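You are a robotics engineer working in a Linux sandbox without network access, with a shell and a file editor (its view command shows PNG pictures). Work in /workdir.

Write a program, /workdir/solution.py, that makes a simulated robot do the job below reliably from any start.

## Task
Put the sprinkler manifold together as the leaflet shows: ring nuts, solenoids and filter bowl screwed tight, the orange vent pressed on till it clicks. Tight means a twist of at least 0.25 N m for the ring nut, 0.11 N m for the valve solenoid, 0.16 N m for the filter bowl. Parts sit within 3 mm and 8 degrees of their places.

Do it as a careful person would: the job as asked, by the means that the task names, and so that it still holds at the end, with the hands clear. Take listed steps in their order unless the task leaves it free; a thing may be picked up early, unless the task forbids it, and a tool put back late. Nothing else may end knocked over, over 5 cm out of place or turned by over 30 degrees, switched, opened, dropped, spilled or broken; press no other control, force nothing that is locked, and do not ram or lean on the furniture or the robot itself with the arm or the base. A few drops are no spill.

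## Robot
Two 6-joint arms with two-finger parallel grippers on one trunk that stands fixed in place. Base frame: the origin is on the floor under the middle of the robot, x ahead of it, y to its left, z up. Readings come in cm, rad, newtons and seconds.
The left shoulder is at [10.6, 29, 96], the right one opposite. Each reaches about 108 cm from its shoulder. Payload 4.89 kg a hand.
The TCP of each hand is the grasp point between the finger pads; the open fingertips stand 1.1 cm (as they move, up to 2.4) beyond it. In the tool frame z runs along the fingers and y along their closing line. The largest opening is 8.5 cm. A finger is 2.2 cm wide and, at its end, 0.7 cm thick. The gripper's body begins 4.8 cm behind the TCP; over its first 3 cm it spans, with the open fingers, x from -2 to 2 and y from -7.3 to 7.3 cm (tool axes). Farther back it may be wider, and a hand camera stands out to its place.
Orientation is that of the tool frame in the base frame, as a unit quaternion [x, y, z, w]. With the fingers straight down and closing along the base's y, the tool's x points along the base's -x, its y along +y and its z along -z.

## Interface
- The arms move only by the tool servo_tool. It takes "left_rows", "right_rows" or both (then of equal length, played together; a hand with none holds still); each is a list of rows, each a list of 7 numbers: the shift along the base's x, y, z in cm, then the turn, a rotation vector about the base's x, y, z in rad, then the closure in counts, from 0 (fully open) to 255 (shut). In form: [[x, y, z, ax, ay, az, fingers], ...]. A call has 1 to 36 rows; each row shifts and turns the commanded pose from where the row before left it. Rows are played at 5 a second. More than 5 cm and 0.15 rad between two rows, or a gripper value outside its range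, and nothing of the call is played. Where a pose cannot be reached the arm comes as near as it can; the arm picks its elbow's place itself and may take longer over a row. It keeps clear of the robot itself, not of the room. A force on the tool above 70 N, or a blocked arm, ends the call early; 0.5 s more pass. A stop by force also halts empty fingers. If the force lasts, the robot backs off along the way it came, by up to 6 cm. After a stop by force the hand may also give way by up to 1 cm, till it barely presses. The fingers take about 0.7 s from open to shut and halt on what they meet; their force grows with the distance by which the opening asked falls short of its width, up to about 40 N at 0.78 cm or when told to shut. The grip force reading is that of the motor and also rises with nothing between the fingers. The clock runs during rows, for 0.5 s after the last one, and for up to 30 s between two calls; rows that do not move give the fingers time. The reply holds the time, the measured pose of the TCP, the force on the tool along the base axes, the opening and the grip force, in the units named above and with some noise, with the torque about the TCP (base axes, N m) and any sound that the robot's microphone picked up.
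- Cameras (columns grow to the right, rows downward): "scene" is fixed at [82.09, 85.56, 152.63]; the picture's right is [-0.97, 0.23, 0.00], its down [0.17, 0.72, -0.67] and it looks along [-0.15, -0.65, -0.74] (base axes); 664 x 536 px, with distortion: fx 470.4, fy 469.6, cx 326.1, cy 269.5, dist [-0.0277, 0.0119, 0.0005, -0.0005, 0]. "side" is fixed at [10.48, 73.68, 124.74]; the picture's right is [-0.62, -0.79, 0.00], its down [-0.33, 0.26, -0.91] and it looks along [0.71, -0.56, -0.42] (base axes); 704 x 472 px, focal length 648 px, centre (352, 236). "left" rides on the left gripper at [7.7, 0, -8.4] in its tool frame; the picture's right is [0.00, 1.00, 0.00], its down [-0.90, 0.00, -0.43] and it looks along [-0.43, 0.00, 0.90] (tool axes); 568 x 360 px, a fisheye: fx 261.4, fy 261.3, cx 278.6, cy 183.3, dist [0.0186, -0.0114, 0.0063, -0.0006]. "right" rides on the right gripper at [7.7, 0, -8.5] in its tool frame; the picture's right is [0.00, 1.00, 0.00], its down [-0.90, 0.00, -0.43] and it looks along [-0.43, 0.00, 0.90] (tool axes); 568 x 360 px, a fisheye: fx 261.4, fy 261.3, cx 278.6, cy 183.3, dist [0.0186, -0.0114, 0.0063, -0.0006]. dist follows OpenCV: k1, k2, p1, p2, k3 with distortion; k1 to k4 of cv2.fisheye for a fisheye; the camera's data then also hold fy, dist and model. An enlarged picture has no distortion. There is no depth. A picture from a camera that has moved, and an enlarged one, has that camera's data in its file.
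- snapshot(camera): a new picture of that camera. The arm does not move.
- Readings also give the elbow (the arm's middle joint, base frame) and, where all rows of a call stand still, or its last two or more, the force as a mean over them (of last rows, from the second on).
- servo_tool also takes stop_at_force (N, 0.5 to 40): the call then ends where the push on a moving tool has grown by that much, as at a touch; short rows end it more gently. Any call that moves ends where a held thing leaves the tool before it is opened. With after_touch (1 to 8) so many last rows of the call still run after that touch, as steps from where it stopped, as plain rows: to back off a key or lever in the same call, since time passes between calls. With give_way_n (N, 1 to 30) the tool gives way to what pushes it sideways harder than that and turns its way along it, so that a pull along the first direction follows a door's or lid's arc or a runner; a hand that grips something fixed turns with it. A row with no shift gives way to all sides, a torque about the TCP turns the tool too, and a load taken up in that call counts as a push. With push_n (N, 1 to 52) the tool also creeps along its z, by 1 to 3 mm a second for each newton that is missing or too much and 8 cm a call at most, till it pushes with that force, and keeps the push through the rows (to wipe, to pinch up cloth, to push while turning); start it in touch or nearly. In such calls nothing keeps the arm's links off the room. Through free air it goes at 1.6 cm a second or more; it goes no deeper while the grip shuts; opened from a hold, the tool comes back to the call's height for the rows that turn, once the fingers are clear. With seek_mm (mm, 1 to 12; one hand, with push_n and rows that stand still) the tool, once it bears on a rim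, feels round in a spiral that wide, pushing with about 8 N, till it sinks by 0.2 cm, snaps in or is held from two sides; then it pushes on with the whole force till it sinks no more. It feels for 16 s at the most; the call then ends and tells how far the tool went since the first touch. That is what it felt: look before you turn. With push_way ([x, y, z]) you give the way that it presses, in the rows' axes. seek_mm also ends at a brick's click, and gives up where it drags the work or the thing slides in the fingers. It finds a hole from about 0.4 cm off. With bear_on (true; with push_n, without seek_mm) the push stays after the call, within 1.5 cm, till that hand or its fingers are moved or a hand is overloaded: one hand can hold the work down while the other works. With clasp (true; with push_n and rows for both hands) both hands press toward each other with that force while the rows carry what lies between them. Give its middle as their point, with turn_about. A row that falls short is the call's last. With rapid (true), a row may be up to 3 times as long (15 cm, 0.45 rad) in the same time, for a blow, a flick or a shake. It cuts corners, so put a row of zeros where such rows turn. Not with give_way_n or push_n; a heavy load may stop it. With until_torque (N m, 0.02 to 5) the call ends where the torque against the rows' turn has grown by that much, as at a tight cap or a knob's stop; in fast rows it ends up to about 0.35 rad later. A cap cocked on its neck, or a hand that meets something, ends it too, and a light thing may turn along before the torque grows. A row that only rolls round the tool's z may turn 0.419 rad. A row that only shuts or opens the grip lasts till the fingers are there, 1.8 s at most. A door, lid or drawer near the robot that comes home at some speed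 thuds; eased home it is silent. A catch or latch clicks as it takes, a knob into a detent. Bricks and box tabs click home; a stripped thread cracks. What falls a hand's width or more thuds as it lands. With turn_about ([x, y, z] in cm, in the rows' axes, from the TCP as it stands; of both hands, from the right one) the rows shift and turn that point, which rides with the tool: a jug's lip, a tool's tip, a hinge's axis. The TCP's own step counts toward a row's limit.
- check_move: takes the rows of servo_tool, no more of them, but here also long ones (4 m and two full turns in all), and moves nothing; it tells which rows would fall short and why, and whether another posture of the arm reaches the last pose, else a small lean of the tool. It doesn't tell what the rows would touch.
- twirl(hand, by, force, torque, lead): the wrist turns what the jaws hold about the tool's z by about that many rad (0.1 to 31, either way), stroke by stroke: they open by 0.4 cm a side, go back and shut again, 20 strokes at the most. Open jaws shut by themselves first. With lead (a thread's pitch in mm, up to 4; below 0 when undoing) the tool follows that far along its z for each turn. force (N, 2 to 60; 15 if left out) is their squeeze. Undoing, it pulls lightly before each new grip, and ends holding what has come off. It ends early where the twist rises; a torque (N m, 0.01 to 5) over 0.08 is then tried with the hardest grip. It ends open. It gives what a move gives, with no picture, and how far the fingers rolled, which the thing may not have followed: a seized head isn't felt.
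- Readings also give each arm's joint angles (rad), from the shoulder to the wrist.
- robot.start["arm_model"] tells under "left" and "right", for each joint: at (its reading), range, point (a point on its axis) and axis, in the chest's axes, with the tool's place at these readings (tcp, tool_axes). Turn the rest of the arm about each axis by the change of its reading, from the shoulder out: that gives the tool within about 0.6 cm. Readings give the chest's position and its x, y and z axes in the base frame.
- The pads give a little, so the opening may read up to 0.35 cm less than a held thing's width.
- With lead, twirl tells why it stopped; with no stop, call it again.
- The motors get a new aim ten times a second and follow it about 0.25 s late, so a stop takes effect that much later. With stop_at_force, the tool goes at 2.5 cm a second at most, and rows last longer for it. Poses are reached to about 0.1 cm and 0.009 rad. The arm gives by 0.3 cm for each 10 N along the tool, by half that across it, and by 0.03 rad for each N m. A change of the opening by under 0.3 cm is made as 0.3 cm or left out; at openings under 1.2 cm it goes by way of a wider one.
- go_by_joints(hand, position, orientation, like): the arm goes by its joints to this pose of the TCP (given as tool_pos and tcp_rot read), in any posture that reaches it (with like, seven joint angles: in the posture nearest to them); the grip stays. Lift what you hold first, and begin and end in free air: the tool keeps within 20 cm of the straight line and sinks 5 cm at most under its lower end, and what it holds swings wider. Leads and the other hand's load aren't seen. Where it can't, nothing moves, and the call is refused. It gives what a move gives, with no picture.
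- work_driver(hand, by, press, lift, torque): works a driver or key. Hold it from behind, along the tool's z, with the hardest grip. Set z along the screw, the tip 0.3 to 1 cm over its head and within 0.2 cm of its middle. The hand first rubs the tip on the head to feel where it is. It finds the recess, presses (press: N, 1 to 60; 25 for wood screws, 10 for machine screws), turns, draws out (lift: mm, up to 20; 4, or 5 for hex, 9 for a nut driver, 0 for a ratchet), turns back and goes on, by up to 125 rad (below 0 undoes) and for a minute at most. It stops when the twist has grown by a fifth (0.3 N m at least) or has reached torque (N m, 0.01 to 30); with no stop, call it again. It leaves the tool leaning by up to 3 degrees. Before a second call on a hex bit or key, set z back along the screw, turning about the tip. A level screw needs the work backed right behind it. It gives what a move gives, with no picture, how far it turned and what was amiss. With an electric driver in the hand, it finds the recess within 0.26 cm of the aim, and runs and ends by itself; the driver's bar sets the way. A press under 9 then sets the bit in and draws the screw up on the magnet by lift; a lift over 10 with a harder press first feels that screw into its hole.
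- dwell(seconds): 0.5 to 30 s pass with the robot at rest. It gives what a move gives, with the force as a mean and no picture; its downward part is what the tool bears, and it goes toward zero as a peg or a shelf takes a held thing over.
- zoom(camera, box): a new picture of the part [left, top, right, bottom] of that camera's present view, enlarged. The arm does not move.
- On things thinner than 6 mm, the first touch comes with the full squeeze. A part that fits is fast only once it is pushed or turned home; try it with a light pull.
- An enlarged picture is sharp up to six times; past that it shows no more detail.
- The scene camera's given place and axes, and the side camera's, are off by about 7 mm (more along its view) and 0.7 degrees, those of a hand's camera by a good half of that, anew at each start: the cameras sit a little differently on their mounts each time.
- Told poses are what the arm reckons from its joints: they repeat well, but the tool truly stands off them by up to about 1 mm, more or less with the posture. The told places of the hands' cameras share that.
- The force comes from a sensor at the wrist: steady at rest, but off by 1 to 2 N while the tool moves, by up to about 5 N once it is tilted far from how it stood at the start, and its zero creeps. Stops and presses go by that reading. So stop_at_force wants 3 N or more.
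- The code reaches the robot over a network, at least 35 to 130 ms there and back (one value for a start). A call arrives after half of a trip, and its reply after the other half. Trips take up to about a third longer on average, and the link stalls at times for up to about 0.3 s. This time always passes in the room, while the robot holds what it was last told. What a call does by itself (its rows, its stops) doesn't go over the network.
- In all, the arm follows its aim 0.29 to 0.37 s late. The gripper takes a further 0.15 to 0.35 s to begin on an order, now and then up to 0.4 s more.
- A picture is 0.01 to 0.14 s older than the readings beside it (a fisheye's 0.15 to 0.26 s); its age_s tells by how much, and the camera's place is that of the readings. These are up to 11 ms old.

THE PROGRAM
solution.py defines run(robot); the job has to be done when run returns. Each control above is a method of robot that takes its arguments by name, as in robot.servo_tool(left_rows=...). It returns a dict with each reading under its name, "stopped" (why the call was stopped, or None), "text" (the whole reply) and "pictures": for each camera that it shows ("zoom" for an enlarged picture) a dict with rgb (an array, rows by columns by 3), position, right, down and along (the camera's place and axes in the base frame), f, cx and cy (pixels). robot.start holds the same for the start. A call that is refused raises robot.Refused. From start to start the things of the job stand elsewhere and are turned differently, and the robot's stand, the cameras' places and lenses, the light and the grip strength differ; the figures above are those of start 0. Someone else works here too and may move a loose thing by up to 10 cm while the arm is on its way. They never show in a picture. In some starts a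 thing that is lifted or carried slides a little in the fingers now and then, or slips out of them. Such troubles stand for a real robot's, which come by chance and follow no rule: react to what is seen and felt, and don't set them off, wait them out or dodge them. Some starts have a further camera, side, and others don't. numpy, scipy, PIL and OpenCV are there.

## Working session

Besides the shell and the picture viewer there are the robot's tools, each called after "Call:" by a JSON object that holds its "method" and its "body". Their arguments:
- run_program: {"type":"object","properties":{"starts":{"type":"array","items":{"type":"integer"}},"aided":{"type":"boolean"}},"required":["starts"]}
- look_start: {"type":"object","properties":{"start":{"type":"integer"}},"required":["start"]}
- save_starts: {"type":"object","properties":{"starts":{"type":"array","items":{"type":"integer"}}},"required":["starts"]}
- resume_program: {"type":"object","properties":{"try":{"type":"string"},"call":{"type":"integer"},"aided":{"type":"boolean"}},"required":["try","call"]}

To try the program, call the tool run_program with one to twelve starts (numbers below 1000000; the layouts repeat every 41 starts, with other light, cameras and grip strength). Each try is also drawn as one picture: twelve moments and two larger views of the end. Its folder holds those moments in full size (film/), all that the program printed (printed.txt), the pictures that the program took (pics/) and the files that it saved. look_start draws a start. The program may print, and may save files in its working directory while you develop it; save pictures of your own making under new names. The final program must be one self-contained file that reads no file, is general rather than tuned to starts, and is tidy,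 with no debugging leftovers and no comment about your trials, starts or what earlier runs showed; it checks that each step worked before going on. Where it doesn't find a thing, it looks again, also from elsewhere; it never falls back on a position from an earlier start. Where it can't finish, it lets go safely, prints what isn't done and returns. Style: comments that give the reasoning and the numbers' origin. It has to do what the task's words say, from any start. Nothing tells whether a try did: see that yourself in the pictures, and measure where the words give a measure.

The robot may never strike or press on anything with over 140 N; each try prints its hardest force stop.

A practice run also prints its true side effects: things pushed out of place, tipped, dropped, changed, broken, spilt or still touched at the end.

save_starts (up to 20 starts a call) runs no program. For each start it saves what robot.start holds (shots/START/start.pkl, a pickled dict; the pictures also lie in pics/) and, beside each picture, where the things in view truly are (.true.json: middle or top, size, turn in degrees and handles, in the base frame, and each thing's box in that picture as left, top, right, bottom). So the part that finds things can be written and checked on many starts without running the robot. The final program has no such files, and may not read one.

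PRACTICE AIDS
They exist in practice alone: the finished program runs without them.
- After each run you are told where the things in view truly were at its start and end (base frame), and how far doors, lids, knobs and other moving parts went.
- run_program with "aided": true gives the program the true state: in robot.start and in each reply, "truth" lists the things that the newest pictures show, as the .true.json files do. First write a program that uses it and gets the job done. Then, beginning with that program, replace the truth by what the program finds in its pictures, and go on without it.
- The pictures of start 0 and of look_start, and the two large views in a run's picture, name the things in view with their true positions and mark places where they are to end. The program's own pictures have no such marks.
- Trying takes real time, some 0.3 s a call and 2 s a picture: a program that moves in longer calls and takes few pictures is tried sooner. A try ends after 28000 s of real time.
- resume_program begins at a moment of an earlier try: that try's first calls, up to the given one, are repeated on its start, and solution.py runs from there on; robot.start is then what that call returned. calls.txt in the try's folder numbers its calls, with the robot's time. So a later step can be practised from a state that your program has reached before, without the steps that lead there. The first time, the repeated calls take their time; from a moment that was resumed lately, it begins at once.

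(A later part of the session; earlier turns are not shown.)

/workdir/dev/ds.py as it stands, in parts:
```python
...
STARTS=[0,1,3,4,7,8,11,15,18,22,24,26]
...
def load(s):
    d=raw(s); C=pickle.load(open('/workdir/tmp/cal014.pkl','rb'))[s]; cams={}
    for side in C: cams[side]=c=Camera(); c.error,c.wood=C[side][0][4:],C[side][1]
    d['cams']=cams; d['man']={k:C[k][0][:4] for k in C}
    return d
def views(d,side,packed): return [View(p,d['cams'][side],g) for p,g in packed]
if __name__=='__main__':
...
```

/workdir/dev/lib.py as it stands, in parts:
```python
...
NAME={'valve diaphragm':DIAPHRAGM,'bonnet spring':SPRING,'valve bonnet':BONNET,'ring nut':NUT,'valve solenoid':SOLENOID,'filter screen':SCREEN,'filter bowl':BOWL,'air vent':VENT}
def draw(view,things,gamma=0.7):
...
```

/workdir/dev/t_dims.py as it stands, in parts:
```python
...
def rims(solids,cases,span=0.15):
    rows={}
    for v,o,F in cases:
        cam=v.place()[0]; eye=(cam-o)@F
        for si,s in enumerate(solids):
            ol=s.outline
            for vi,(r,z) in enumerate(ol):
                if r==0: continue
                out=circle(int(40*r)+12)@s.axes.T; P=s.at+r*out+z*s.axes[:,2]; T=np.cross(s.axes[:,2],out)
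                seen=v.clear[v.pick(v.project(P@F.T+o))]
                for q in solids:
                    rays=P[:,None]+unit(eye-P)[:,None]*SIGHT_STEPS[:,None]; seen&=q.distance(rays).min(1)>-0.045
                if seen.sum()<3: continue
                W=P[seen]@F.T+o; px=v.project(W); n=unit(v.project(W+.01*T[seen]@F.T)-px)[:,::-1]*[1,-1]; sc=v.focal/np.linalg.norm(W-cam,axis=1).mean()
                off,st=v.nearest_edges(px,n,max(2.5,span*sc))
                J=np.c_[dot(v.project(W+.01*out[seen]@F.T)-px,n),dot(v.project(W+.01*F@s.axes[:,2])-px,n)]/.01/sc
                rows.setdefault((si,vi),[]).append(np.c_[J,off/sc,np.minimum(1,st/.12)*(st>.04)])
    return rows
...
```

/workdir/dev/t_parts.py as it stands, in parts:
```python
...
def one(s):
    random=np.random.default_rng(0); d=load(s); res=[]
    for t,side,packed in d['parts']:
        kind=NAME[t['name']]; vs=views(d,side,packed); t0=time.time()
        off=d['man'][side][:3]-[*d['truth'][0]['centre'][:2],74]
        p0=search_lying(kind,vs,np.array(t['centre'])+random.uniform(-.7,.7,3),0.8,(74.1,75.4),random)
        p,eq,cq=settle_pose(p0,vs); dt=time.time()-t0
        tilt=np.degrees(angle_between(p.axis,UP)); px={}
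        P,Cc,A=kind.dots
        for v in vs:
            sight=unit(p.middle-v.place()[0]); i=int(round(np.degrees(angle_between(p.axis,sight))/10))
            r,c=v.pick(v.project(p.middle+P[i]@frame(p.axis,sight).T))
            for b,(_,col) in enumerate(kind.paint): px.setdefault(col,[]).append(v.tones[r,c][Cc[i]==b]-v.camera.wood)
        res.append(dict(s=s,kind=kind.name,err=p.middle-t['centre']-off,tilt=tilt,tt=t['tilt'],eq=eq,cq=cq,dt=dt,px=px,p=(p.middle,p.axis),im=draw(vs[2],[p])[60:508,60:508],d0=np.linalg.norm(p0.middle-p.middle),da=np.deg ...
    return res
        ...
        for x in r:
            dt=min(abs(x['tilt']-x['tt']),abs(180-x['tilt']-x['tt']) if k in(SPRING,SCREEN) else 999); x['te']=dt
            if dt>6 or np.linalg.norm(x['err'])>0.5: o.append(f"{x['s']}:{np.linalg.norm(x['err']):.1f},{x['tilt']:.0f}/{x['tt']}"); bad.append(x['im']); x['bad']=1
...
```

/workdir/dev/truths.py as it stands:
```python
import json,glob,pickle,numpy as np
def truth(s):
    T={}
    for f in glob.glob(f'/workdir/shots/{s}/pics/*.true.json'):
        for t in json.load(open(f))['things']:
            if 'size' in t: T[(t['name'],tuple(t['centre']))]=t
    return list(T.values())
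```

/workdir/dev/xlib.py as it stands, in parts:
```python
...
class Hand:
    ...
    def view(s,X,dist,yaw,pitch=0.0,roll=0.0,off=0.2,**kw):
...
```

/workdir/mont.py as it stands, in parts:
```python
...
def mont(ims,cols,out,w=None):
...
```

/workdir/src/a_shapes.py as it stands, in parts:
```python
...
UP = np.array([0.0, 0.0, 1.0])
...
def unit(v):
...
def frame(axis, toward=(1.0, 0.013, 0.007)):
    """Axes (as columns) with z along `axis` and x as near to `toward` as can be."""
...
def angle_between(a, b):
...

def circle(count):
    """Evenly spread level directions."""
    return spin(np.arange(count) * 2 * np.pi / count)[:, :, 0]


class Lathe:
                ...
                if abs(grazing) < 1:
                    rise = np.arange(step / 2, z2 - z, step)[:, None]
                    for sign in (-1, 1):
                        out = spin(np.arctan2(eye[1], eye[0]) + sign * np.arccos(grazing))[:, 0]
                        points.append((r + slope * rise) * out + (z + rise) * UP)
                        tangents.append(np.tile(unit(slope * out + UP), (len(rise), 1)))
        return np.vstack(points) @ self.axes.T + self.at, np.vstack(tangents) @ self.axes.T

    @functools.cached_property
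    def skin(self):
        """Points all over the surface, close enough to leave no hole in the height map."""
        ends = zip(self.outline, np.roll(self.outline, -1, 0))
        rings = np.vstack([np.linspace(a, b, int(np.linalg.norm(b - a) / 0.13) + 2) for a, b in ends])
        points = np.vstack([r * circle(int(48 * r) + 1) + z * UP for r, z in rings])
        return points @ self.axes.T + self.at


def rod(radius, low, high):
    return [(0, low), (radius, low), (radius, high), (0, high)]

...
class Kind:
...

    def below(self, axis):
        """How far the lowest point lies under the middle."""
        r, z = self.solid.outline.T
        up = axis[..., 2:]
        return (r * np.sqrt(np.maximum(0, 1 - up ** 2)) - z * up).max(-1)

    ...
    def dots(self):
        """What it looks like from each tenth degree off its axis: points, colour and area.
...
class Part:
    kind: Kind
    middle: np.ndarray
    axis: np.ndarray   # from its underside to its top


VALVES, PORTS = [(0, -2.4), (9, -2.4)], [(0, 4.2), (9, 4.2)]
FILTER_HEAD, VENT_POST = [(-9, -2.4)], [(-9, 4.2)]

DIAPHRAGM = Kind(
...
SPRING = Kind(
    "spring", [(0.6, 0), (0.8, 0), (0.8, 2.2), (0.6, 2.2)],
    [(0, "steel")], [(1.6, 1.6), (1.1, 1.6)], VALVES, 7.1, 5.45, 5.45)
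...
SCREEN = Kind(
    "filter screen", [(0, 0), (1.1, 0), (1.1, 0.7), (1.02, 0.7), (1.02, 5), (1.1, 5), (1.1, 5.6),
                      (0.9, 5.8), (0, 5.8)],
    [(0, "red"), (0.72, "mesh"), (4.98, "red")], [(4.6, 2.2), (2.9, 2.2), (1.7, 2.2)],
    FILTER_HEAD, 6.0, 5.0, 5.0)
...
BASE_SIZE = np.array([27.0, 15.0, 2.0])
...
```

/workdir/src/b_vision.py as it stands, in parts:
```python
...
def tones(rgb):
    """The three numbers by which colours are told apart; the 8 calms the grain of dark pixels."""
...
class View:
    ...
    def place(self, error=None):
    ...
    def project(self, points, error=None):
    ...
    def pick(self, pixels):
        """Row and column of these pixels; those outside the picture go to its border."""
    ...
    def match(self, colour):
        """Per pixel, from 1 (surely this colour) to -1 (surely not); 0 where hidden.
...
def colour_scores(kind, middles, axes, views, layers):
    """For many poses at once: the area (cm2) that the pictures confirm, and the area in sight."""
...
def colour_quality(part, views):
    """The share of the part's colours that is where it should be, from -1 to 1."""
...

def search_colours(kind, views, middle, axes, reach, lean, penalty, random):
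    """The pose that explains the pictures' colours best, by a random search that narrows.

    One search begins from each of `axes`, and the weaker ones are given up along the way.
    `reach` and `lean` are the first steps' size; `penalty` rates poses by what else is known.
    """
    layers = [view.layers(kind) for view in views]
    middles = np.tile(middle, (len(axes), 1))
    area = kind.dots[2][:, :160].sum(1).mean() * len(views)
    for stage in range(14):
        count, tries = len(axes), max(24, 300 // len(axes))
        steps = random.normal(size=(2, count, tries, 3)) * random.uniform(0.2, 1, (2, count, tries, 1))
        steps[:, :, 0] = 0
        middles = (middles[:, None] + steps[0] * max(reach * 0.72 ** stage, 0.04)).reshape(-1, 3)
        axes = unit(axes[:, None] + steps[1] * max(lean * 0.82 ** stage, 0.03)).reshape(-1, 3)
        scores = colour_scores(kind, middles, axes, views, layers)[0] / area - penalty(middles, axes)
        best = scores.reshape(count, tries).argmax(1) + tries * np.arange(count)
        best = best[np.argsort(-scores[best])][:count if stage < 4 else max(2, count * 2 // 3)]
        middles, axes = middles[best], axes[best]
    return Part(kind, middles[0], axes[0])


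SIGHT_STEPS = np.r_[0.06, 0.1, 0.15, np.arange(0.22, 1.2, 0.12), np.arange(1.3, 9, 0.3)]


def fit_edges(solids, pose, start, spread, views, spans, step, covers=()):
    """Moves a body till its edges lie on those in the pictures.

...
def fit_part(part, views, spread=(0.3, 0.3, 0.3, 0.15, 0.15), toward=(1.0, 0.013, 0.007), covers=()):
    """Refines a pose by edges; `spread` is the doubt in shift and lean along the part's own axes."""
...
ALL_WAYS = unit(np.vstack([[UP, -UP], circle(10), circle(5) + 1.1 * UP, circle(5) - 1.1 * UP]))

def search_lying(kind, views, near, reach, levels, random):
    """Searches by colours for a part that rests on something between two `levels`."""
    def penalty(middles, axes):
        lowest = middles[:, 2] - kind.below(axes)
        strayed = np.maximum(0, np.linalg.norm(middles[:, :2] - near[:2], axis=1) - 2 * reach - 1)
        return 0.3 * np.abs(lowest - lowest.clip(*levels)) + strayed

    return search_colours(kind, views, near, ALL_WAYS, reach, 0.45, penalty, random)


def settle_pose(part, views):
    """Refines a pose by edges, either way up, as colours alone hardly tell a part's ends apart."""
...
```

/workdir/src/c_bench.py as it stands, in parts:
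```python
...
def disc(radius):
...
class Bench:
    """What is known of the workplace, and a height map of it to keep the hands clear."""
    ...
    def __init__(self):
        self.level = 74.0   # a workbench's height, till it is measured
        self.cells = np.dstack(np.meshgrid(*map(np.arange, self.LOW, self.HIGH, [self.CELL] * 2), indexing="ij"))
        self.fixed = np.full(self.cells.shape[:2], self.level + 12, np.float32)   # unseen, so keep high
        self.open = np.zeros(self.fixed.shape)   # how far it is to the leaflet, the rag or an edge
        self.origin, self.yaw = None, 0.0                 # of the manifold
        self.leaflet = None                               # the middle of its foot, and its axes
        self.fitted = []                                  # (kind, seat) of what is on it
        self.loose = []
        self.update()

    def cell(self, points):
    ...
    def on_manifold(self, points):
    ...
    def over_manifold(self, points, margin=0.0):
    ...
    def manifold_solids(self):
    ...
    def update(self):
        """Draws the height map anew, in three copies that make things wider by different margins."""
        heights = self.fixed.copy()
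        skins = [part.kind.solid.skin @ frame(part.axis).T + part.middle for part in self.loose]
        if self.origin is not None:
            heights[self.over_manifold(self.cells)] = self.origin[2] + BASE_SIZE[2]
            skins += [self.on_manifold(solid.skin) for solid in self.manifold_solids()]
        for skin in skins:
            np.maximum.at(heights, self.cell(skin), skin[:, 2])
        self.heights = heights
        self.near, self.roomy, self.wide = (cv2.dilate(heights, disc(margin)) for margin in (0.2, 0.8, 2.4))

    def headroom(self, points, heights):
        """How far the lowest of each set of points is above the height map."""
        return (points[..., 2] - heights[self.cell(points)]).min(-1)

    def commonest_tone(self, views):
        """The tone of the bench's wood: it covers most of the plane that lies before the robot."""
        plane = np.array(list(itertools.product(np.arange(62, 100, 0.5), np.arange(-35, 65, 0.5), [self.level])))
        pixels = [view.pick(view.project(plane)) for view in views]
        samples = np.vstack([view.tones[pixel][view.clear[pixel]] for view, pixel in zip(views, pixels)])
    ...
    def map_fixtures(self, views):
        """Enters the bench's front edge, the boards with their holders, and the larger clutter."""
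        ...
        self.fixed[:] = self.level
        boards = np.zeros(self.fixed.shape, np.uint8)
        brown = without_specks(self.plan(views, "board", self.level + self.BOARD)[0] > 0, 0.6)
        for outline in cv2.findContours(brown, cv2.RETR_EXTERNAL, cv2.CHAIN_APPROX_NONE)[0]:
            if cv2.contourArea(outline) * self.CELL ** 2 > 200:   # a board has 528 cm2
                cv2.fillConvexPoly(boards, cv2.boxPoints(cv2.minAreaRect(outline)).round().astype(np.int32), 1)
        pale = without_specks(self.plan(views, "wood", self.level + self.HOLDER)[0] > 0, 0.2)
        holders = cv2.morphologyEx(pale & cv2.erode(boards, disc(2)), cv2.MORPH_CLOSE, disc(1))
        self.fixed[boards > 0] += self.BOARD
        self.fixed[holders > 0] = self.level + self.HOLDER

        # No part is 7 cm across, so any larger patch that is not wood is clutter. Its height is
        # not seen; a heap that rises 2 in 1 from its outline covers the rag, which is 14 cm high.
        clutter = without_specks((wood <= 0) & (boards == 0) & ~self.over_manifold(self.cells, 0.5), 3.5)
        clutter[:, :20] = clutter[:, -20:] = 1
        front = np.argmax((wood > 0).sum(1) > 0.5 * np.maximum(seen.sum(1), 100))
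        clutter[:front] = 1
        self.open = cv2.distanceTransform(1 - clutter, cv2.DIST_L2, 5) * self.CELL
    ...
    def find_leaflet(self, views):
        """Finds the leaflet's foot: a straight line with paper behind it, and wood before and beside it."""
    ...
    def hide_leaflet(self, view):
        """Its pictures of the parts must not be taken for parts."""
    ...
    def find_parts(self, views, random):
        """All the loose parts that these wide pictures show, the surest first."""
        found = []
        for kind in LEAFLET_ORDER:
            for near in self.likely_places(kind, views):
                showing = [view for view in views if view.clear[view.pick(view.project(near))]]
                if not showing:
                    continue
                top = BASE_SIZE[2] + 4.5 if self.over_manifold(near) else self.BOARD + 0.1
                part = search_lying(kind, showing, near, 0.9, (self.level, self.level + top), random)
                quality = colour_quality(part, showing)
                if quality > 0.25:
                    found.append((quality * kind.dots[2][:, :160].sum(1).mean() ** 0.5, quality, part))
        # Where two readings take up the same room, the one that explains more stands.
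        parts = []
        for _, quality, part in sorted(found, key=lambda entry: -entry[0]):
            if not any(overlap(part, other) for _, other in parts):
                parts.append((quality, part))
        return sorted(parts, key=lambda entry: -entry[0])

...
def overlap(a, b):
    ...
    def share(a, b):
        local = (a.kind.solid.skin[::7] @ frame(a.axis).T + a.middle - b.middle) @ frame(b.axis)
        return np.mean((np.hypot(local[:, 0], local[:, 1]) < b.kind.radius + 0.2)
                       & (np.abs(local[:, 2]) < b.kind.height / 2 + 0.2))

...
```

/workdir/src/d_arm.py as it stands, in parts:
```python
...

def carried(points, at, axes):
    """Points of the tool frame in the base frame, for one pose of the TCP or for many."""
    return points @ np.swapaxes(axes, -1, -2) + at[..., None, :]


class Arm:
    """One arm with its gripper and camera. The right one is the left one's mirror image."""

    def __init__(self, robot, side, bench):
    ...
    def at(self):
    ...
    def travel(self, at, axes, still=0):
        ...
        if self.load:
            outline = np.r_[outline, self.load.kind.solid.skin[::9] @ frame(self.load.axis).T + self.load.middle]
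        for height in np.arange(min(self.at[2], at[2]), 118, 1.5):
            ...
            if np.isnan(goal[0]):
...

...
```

```bash
cd /workdir; python3 - <<'E'
p='src/b_vision.py'; s=open(p).read()
a=s.index("def search_colours"); b=s.index("SIGHT_STEPS")
s=s[:a]+'''def search_colours(kind, views, middle, axes, reach, lean, penalty, random):
    """The few poses that explain the pictures' colours best, by a random search that narrows.

    One search begins from each of `axes`; those that are weak or repeat a better one are given
    up along the way. `reach` and `lean` are the first steps' size, and `penalty` rates poses by
    what else is known.
    """
    layers = [view.layers(kind) for view in views]
    middles = np.tile(middle, (len(axes), 1))
    for stage in range(14):
        count, tries = len(axes), max(24, 300 // len(axes))
        steps = random.normal(size=(2, count, tries, 3)) * random.uniform(0.2, 1, (2, count, tries, 1))
        steps[:, :, 0] = 0
        middles = (middles[:, None] + steps[0] * max(reach * 0.72 ** stage, 0.04)).reshape(-1, 3)
        axes = unit(axes[:, None] + steps[1] * max(lean * 0.82 ** stage, 0.03)).reshape(-1, 3)
        scores = colour_scores(kind, middles, axes, views, layers)[0] / (kind.area * len(views))
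        scores -= penalty(kind, middles, axes)
        best = scores.reshape(count, tries).argmax(1) + tries * np.arange(count)
        best = best[np.argsort(-scores[best])]
        if stage >= 4:
            repeats = np.tril(angle_between(axes[best, None], axes[best]) < 0.25, -1).any(1)
            best = best[~repeats][:max(4, count * 3 // 4)]
        middles, axes = middles[best], axes[best]
    return [Part(kind, middle, axis) for middle, axis in zip(middles, axes)]


'''+s[b:]
a=s.index("def search_lying")
s=s[:a]+'''def best_pose(guesses, views, penalty, covers=()):
    """Refines guesses at a part's pose by edges; returns the best, and its edges' and colours' match.

    Colours hardly tell a part's ends apart, nor a small lean, and edges lock on to whatever is
    near. So the best guess is tried again the other way up, upright and leaning to four sides.
    """
    def tried(guess):
        part, edges = fit_part(guess, views, covers=covers)
        colours = colour_quality(part, views)
        doubt = penalty(part.kind, part.middle[None], part.axis[None])[0]
        return edges + colours - doubt, part, edges, colours

    results = [tried(guess) for guess in guesses]
    part = max(results, key=lambda result: result[0])[1]
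    axes = [-part.axis, *unit(part.axis + 0.17 * circle(4) @ frame(part.axis).T)] + [UP] * bool(part.axis[2] > 0.8)
    results += [tried(Part(part.kind, part.middle, axis)) for axis in axes]
    return max(results, key=lambda result: result[0])[1:]
'''
open(p,'w').write(s)
p='src/a_shapes.py'; s=open(p).read()
a=s.index("    def below(self"); b=s.index("    @functools.cached_property\n    def dots")
s=s[:a]+'''    @functools.cached_property
    def hoops(self):
        """Points round its rims, on which alone it can rest."""
        return np.vstack([r * circle(12) + z * UP for r, z in self.solid.outline if r > 0])

    @functools.cached_property
    def area(self):
        """Of its outline, as a mean over the ways to look at it."""
        return self.dots[2][:, :160].sum(1).mean()

'''+s[b:]
s=s.replace('''    axis: np.ndarray   # from its underside to its top
''','''    axis: np.ndarray   # from its underside to its top

    @property
    def skin(self):
        return self.kind.solid.skin @ frame(self.axis).T + self.middle
''')
open(p,'w').write(s)
p='src/c_bench.py'; s=open(p).read()
s=s.replace('''        heights = self.fixed.copy()
        skins = [part.kind.solid.skin @ frame(part.axis).T + part.middle for part in self.loose]
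        if self.origin is not None:
            heights[self.over_manifold(self.cells)] = self.origin[2] + BASE_SIZE[2]
            skins += [self.on_manifold(solid.skin) for solid in self.manifold_solids()]
        for skin in skins:
            np.maximum.at(heights, self.cell(skin), skin[:, 2])
        self.heights = heights
        self.near, self.roomy, self.wide = (cv2.dilate(heights, disc(margin)) for margin in (0.2, 0.8, 2.4))
''','''        heights = self.fixed.copy()
        if self.origin is not None:
            heights[self.over_manifold(self.cells)] = self.origin[2] + BASE_SIZE[2]
            skin = self.on_manifold(np.vstack([solid.skin for solid in self.manifold_solids()]))
            np.maximum.at(heights, self.cell(skin), skin[:, 2])
        self.bears = cv2.dilate(heights, disc(0.6))
        self.floor = cv2.erode(np.where(self.boards, self.BOARD, 0).astype(np.float32), disc(0.6)) + self.level
        for part in self.loose:
            np.maximum.at(heights, self.cell(part.skin), part.skin[:, 2])
        self.heights = heights
        self.near, self.roomy, self.wide = (cv2.dilate(heights, disc(margin)) for margin in (0.2, 0.8, 2.4))

    def unrest(self, kind, middles, axes):
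        """A penalty for poses that float or sink into the bench; a small one for those upside down."""
        points = carried(kind.hoops, middles, frame(axes))
        off = np.maximum(self.headroom(points, self.bears), -self.headroom(points, self.floor))
        return 0.4 * np.maximum(off - 0.15, 0) + 0.1 * (axes[:, 2] < -0.8)
''')
s=s.replace("        self.open = np.zeros(self.fixed.shape)   # how far it is to the leaflet, the rag or an edge\n","        self.boards = np.zeros(self.fixed.shape, bool)\n        self.open = np.zeros(self.fixed.shape)   # how far it is to the leaflet, the rag or an edge\n")
s=s.replace("        self.fixed[boards > 0] += self.BOARD\n","        self.boards = boards > 0\n        self.fixed[self.boards] += self.BOARD\n")
s=s.replace('''                top = BASE_SIZE[2] + 4.5 if self.over_manifold(near) else self.BOARD + 0.1
                part = search_lying(kind, showing, near, 0.9, (self.level, self.level + top), random)
''','''                part = search_colours(kind, showing, near, ALL_WAYS, 0.9, 0.45, self.unrest, random)[0]
''').replace("kind.dots[2][:, :160].sum(1).mean()","kind.area").replace("(a.kind.solid.skin[::7] @ frame(a.axis).T + a.middle - b.middle)","(a.skin[::7] - b.middle)")
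open(p,'w').write(s)
p='src/d_arm.py'; s=open(p).read()
a=s.index("def carried"); b=s.index("class Arm")
c=s[a:b]; s=s[:a]+s[b:]
s=s.replace("self.load.kind.solid.skin[::9] @ frame(self.load.axis).T + self.load.middle","self.load.skin[::9]")
open(p,'w').write(s)
p='src/a_shapes.py'; s=open(p).read()
s=s.replace("def circle(count):",'''def carried(points, at, axes):
    """Points of a body in the base frame, for one pose of it or for many."""
    return points @ np.swapaxes(axes, -1, -2) + at[..., None, :]


def circle(count):''')
open(p,'w').write(s)
p='dev/ds.py'; s=open(p).read()
s=s.replace("def views(d",'''def bench(d):
    B=Bench(); x=d['man']['left']; B.origin,B.yaw=x[:3],x[3]; B.level=x[2]; vs=sum([views(d,k,d['survey'][k]) for k in('left','right')],[])
    f=f"/workdir/tmp/leaf{d['s']}.pkl"
    if os.path.exists(f): B.leaflet=pickle.load(open(f,'rb'))
    else: B.find_leaflet(vs); pickle.dump(B.leaflet,open(f,'wb'))
    [B.hide_leaflet(v) for v in vs]; B.map_fixtures(vs); B.update(); return B,vs
def views(d''').replace("    d['cams']=cams;","    d['s']=s; d['cams']=cams;")
open(p,'w').write(s)
p='dev/t_parts.py'; s=open(p).read()
s=s.replace("d=load(s); res=[]","d=load(s); res=[]; B,_=bench(d)").replace("p0=search_lying(kind,vs,np.array(t['centre'])+random.uniform(-.7,.7,3),0.8,(74.1,75.4),random)","G=search_colours(kind,vs,np.array(t['centre'])+random.uniform(-.7,.7,3),ALL_WAYS,0.8,0.45,B.unrest,random); p0=G[0]").replace("settle_pose(p0,vs)","best_pose(G,vs,B.unrest)").replace("if dt>6","if dt>5").replace(" if k in(SPRING,SCREEN) else 999"," if k in(SPRING,) else 999")
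open(p,'w').write(s)
E
cd dev; export OMP_NUM_THREADS=1; time python3 t_parts.py; python3 t_dims.py p
```

```text
diaphragm 24 cq [0.64 0.95 0.98] eq [0.74 0.83 0.89] d0 [0.06 0.23] te [1. 2.] t 0.86 err [-0.01  0.01  0.14] [0.03 0.03 0.14] 
     BAD
spring 24 cq [0.45 0.73 0.85] eq [0.65 0.77 0.84] d0 [0.09 0.19] te [ 3. 15.] t 0.71 err [ 0.04 -0.01 -0.06] [0.05 0.03 0.07] 
     BAD 3:0.1,9/0 7:0.1,6/0 18:0.1,7/0 18:0.1,9/0 22:0.2,15/0 26:0.2,6/0
bonnet 24 cq [0.94 0.97 0.99] eq [0.8  0.94 0.96] d0 [0.14 0.4 ] te [0. 1.] t 1.06 err [-0.01 -0.    0.06] [0.03 0.03 0.06] 
     BAD
ring nut 24 cq [0.76 0.84 0.89] eq [0.7  0.8  0.85] d0 [0.06 0.14] te [1. 3.] t 1.24 err [ 0.05 -0.   -0.  ] [0.06 0.05 0.03] 
     BAD
solenoid 24 cq [0.56 0.71 0.79] eq [0.64 0.78 0.82] d0 [0.08 0.24] te [1. 1.] t 1.07 err [0.04 0.01 0.03] [0.05 0.03 0.04] 
     BAD
filter screen 12 cq [0.41 0.72 0.94] eq [0.7  0.9  0.97] d0 [0.12 0.27] te [180. 180.] t 0.94 err [-0.01  0.02 -0.02] [0.04 0.03 0.05] 
     BAD 3:0.2,180/0 4:0.1,180/0 7:0.1,180/0 15:0.1,180/0 18:0.0,180/0 22:0.1,180/0 26:0.1,180/0
filter bowl 12 cq [0.5  0.76 0.85] eq [0.38 0.63 0.77] d0 [0.24 0.37] te [1. 9.] t 0.99 err [0.07 0.03 0.02] [0.07 0.07 0.07] 
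     BAD 4:0.6,107/108 18:0.3,104/109 26:0.9,90/81
air vent 12 cq [0.08 0.47 0.99] eq [0.21 0.62 0.69] d0 [0.13 0.29] te [ 2. 72.] t 0.94 err [-0.02 -0.02  0.12] [0.05 0.06 0.13] 
     BAD 4:0.4,15/0 8:0.1,79/87 18:0.3,72/0
diaphragm [0. 0. 0.] (1.85+0.01,-1.00+0.03|0.6) (1.85+0.02,-0.70-0.00|0.9) (0.50+0.01,-0.70+0.07|1.0) (0.50-0.00,0.85-0.03|0.9) (0.35+0.01,1.00-0.02|0.6)
spring [0. 0. 0.] (0.60+0.01,-1.10+0.01|0.8) (0.80-0.02,-1.10+0.07|0.6) (0.80-0.01,1.10-0.01|0.7) (0.60-0.00,1.10-0.00|0.7)
bonnet [0. 0. 0.] (1.90+0.03,-1.40+0.06|0.9) (2.35-0.01,-0.70-0.01|0.9) (2.35-0.00,-0.40-0.00|0.9) (1.50-0.01,-0.40+0.02|0.9) (1.50-0.00,1.20-0.01|0.9) (1.30-0.00,1.40+0.01|0.8)
ring nut [0. 0. 0.] (2.45-0.02,-0.90+0.10|0.3) (2.87-0.01,-0.90+0.07|0.7) (2.87-0.02,0.60-0.01|0.7) (2.78-0.00,0.90+0.01|0.9) (1.62-0.01,0.90-0.00|0.8) (1.62+0.00,0.60-0.01|0.8)
solenoid [0. 0. 0.] (0.60-0.05,-2.40-0.01|0.9) (0.70-0.00,-2.30+0.03|0.7) (0.70-0.01,-1.40-0.01|0.9) (1.28-0.02,-1.40+0.01|0.8) (1.28+0.01,0.60-0.00|0.9) (1.28+0.01,1.10-0.00|0.9) (1.28-0.01,1.85-0.04|0.7) (1.12-0.05,2.00+0.00|0.8) (0.27+0.01,2.00+0.03|0.8) (0.27+0.02,2.40-0.02|0.7)
filter screen [0. 0. 0.] (1.10-0.01,-2.90+0.00|0.8) (1.10-0.00,-2.20+0.01|0.8) (1.02-0.01,-2.20+0.03|0.8) (1.02-0.02,2.10-0.04|0.6) (1.10-0.00,2.10-0.05|0.8) (1.10-0.00,2.70+0.00|0.8) (0.90+0.07,2.90-0.06|0.8)
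filter bowl [0. 0. 0.] (1.76+0.07,-3.35-0.02|0.6) (2.16-0.02,-3.35+0.01|0.6) (2.16-0.03,-1.75-0.01|0.6) (1.87+0.01,-1.75+0.03|0.6) (1.87-0.02,2.95-0.01|0.8) (1.46-0.01,3.35-0.00|0.8)
air vent [0. 0. 0.] (0.80-0.01,-1.60+0.03|0.7) (1.27+0.00,-1.60-0.01|0.7) (1.27-0.02,0.55-0.03|0.5) (1.45+0.02,0.55-0.03|0.7) (1.45+0.01,1.20+0.01|0.7) (1.04+0.01,1.60+0.01|0.6) (0.80-0.01,0.50+0.01|0.5)
real	1m39.492s
user	3m13.353s
sys	0m3.301s
```

```bash
cd /workdir/dev; cat > t_show.py <<'E'
from ds import *
R=pickle.load(open('../tmp/parts014.pkl','rb')); ims=[]
for a in sys.argv[1:]:
    s,name=a.split(':'); d=load(int(s))
    for (t,side,packed),x in zip(d['parts'],[x for x in R if x['s']==int(s)]):
        k=NAME[t['name']]
        if name in k.name:
            vs=views(d,side,packed); ims+=[draw(v,[Part(k,*x['p'])],1)[40:528,40:528] for v in vs]+[np.uint8(127+127*np.dstack([vs[0].match(k.paint[0][1])]*3))[40:528,40:528]]
mont(ims,8,'../tmp/m.png',245)
E
python3 t_show.py 26:bowl 18:bowl 4:vent 8:vent 18:vent 22:vent 0:vent 3:screen 8:screen 11:screen; python3 - <<'E'
from truths import *
import collections
c=collections.defaultdict(list)
for s in range(28):
    for t in truth(s): c[t['name']].append(t['tilt'])
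for k,v in c.items(): print(k,sorted(collections.Counter(v).items()))
E
```

```text
sprinkler manifold [(0, 28)]
valve diaphragm [(0, 40), (21, 1), (22, 1), (23, 1), (26, 1), (27, 1), (30, 1), (32, 2), (34, 1), (36, 1), (39, 3), (40, 1), (43, 2)]
bonnet spring [(0, 52), (90, 4)]
valve bonnet [(0, 37), (4, 2), (8, 4), (21, 1), (22, 3), (23, 1), (24, 2), (27, 2), (30, 1), (31, 1), (32, 2)]
filter screen [(0, 25), (90, 3)]
ring nut [(0, 38), (15, 1), (16, 3), (17, 1), (18, 2), (19, 7), (20, 2), (23, 1), (24, 1)]
valve solenoid [(90, 53), (92, 1), (94, 1), (120, 1)]
filter bowl [(0, 9), (81, 1), (89, 3), (94, 11), (97, 1), (108, 2), (109, 1)]
air vent [(0, 24), (85, 3), (87, 1)]
parts board [(0, 47)]
```

View /workdir/tmp/m.png

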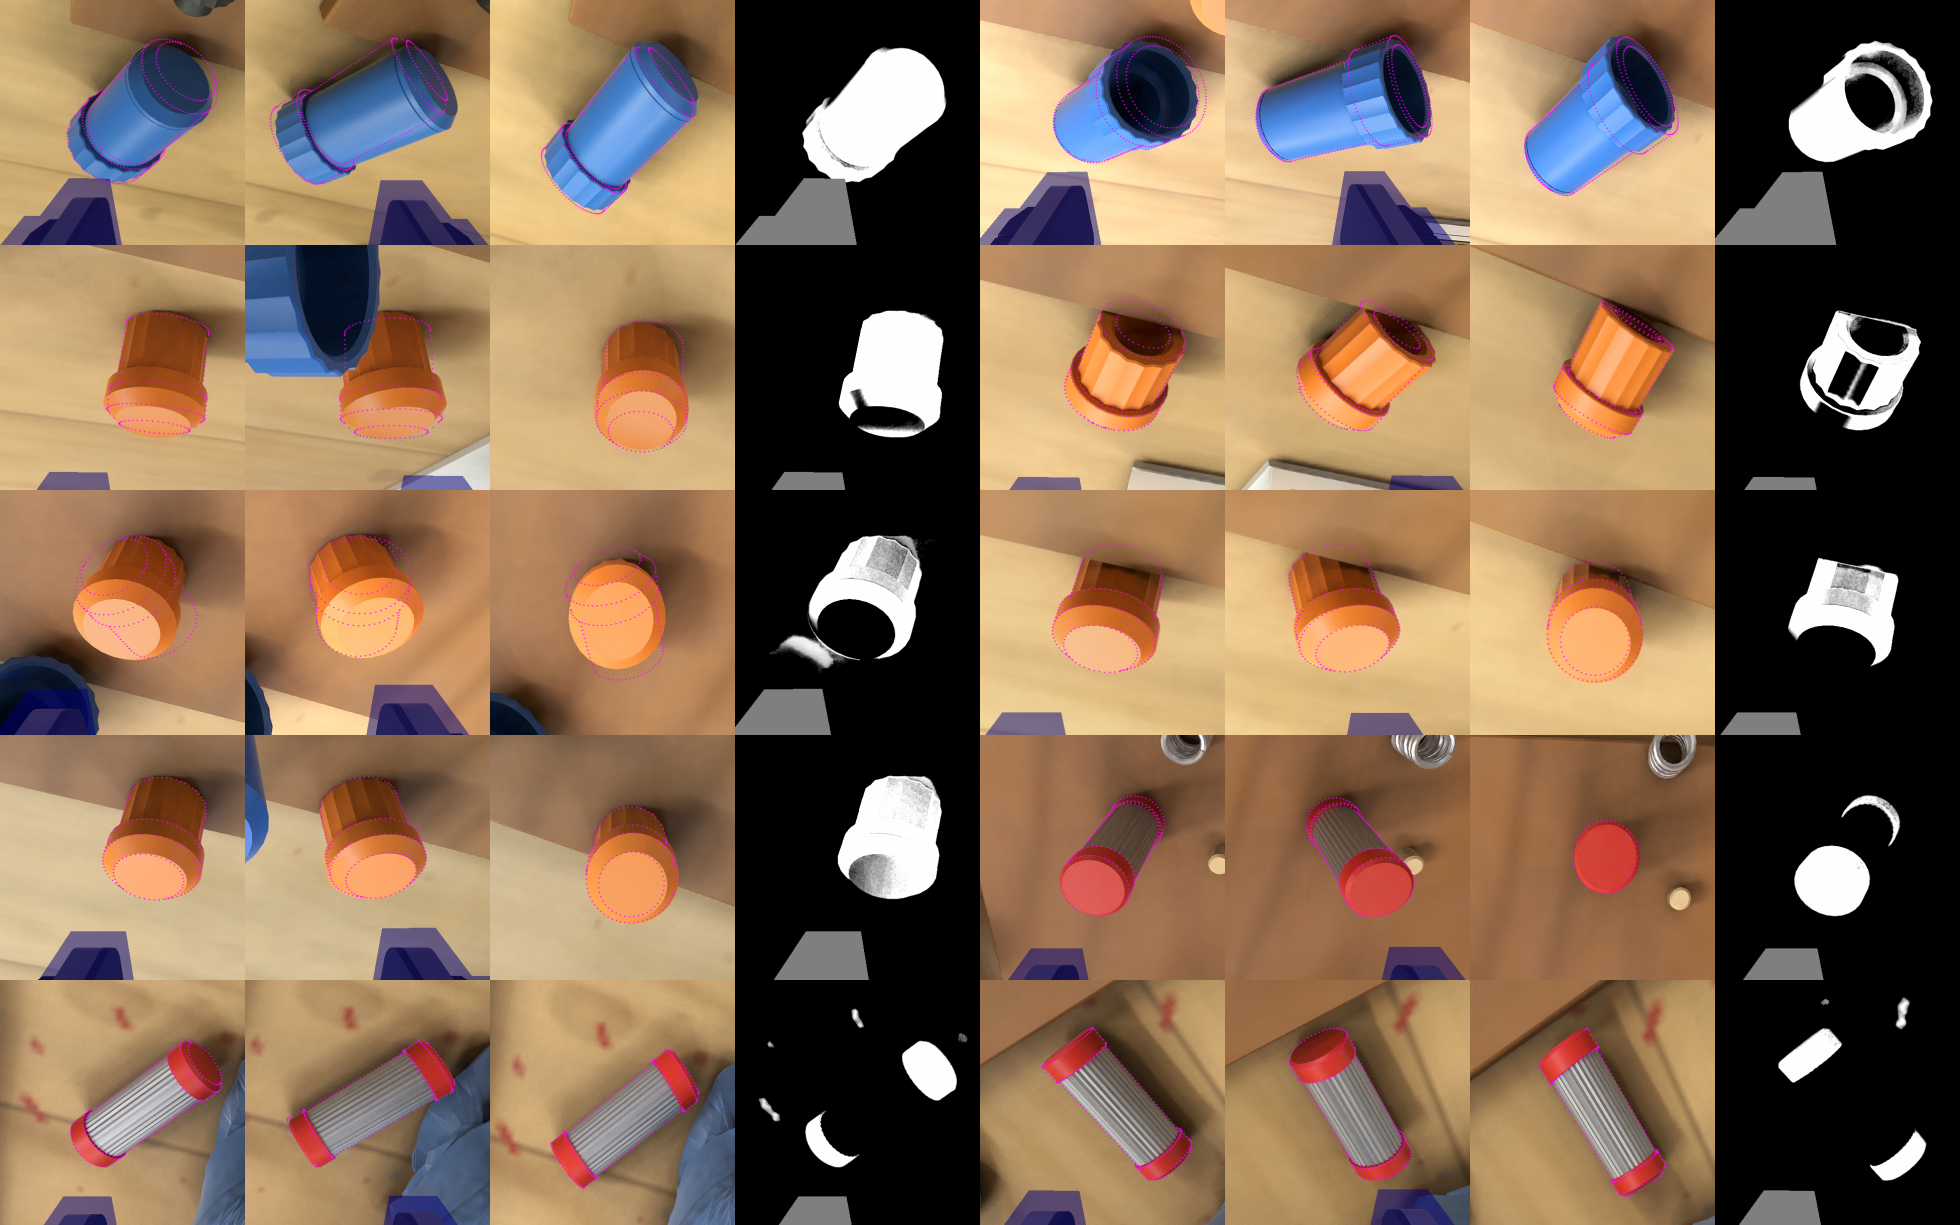

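```bash
cd /workdir/dev; python3 - <<'E'
from ds import *
R=pickle.load(open('../tmp/parts014.pkl','rb')); ims=[]; px={}
for s in STARTS:
    d=load(s)
    for (t,side,packed),x in zip(d['parts'],[x for x in R if x['s']==s]):
        k=NAME[t['name']]; p=Part(k,*x['p'])
        if k is SCREEN and s in(8,11):
            for v in views(d,side,packed)[:2]:
                for e in(-2.5,2.5):
                    c=v.project(p.middle+e*p.axis).astype(int); ims.append(cv2.resize(v.rgb[c[1]-70:c[1]+70,c[0]-70:c[0]+70,::-1],(420,420),interpolation=cv2.INTER_CUBIC))
        if 'bad' in x and k is not SCREEN: continue
        vs=views(d,side,packed); P,Cc,A=k.dots
        for v in vs:
            sight=unit(p.middle-v.place()[0]); i=int(round(np.degrees(angle_between(p.axis,sight))/10))
            r,c=v.pick(v.project(p.middle+P[i]@frame(p.axis,sight).T))
            for b,(_,col) in enumerate(k.paint): m=(Cc[i]==b)&v.clear[r,c]; px.setdefault(col,[]).append(np.c_[v.tones[r,c]-v.camera.wood,v.match(col)[r,c]][m])
mont(ims,4,'../tmp/m.png')
for col,a in px.items():
    a=np.vstack(a); b=np.float32(a[a[:,3]<0][:,:3]); _,l,c=cv2.kmeans(b*np.float32([4,3,1]),3,None,(3,30,.001),3,cv2.KMEANS_PP_CENTERS)
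    print(col,'miss %.2f'%(len(b)/len(a)),*[f'{np.mean(l==i)*len(b)/len(a):.2f}:{b[l[:,0]==i].mean(0)}±{b[l[:,0]==i].std(0)}' for i in range(3)])
E
```

```text
maroon miss 0.03 0.01:[ 0.11  0.06 -0.22]±[0.04 0.09 0.16] 0.01:[ 0.61  0.   -1.5 ]±[0.09 0.06 0.14] 0.01:[-0.08  0.28  0.23]±[0.08 0.03 0.21]
white miss 0.08 0.03:[-0.02  0.11 -0.13]±[0.02 0.06 0.15] 0.01:[ 0.38  0.22 -0.68]±[0.08 0.03 0.21] 0.04:[ 0.09  0.2  -0.44]±[0.06 0.03 0.19]
steel miss 0.13 0.02:[ 0.09 -0.   -1.04]±[0.07 0.09 0.28] 0.05:[-0.02  0.09 -0.21]±[0.02 0.05 0.14] 0.06:[ 0.04  0.1  -0.51]±[0.04 0.05 0.14]
green miss 0.01 0.01:[-0.08 -0.04 -0.54]±[0.07 0.04 0.27] 0.00:[-0.13 -0.21 -1.37]±[0.11 0.07 0.23] 0.00:[-0.85 -0.34 -1.74]±[0.18 0.03 0.13]
red miss 0.05 0.01:[ 0.79 -0.12 -1.63]±[0.21 0.07 0.17] 0.03:[ 0.16  0.05 -0.33]±[0.07 0.07 0.23] 0.01:[ 0.29 -0.04 -0.85]±[0.06 0.05 0.25]
mesh miss 0.27 0.22:[ 0.02  0.08 -0.65]±[0.04 0.03 0.18] 0.02:[ 0.7   0.16 -1.08]±[0.13 0.09 0.36] 0.04:[ 0.3   0.17 -0.78]±[0.09 0.07 0.2 ]
grey miss 0.08 0.03:[ 0.07  0.03 -0.61]±[0.04 0.05 0.27] 0.04:[-0.03  0.14 -0.56]±[0.03 0.04 0.22] 0.01:[ 0.06  0.07 -1.73]±[0.1  0.16 0.4 ]
black miss 0.16 0.07:[ 0.06  0.03 -1.4 ]±[0.05 0.08 0.26] 0.02:[ 0.05 -0.48 -0.79]±[0.11 0.16 0.44] 0.06:[ 0.02  0.04 -0.6 ]±[0.06 0.08 0.27]
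yellow miss 0.01 0.01:[-0.18 -0.15  0.26]±[0.01 0.04 0.05] 0.00:[-0.1   0.02 -0.68]±[0.01 0.01 0.15] 0.00:[ 0.1  -0.22 -0.45]±[0. 0. 0.]
brass miss 0.09 0.07:[ 0.12 -0.09 -0.73]±[0.04 0.06 0.25] 0.01:[ 0.34 -0.88 -1.42]±[0.01 0.1  0.29] 0.01:[-0.14  0.09  0.13]±[0.06 0.25 0.03]
blue miss 0.10 0.05:[-0.13  0.46 -0.66]±[0.07 0.09 0.41] 0.01:[-0.92  0.96 -1.77]±[0.09 0.06 0.37] 0.04:[ 0.03  0.11 -0.44]±[0.08 0.11 0.57]
orange miss 0.19 0.14:[ 0.17 -0.07 -0.03]±[0.04 0.06 0.22] 0.02:[-0.59  0.73 -0.36]±[0.12 0.06 0.3 ] 0.03:[ 0.71 -0.49 -1.89]±[0.08 0.37 0.4 ]
```

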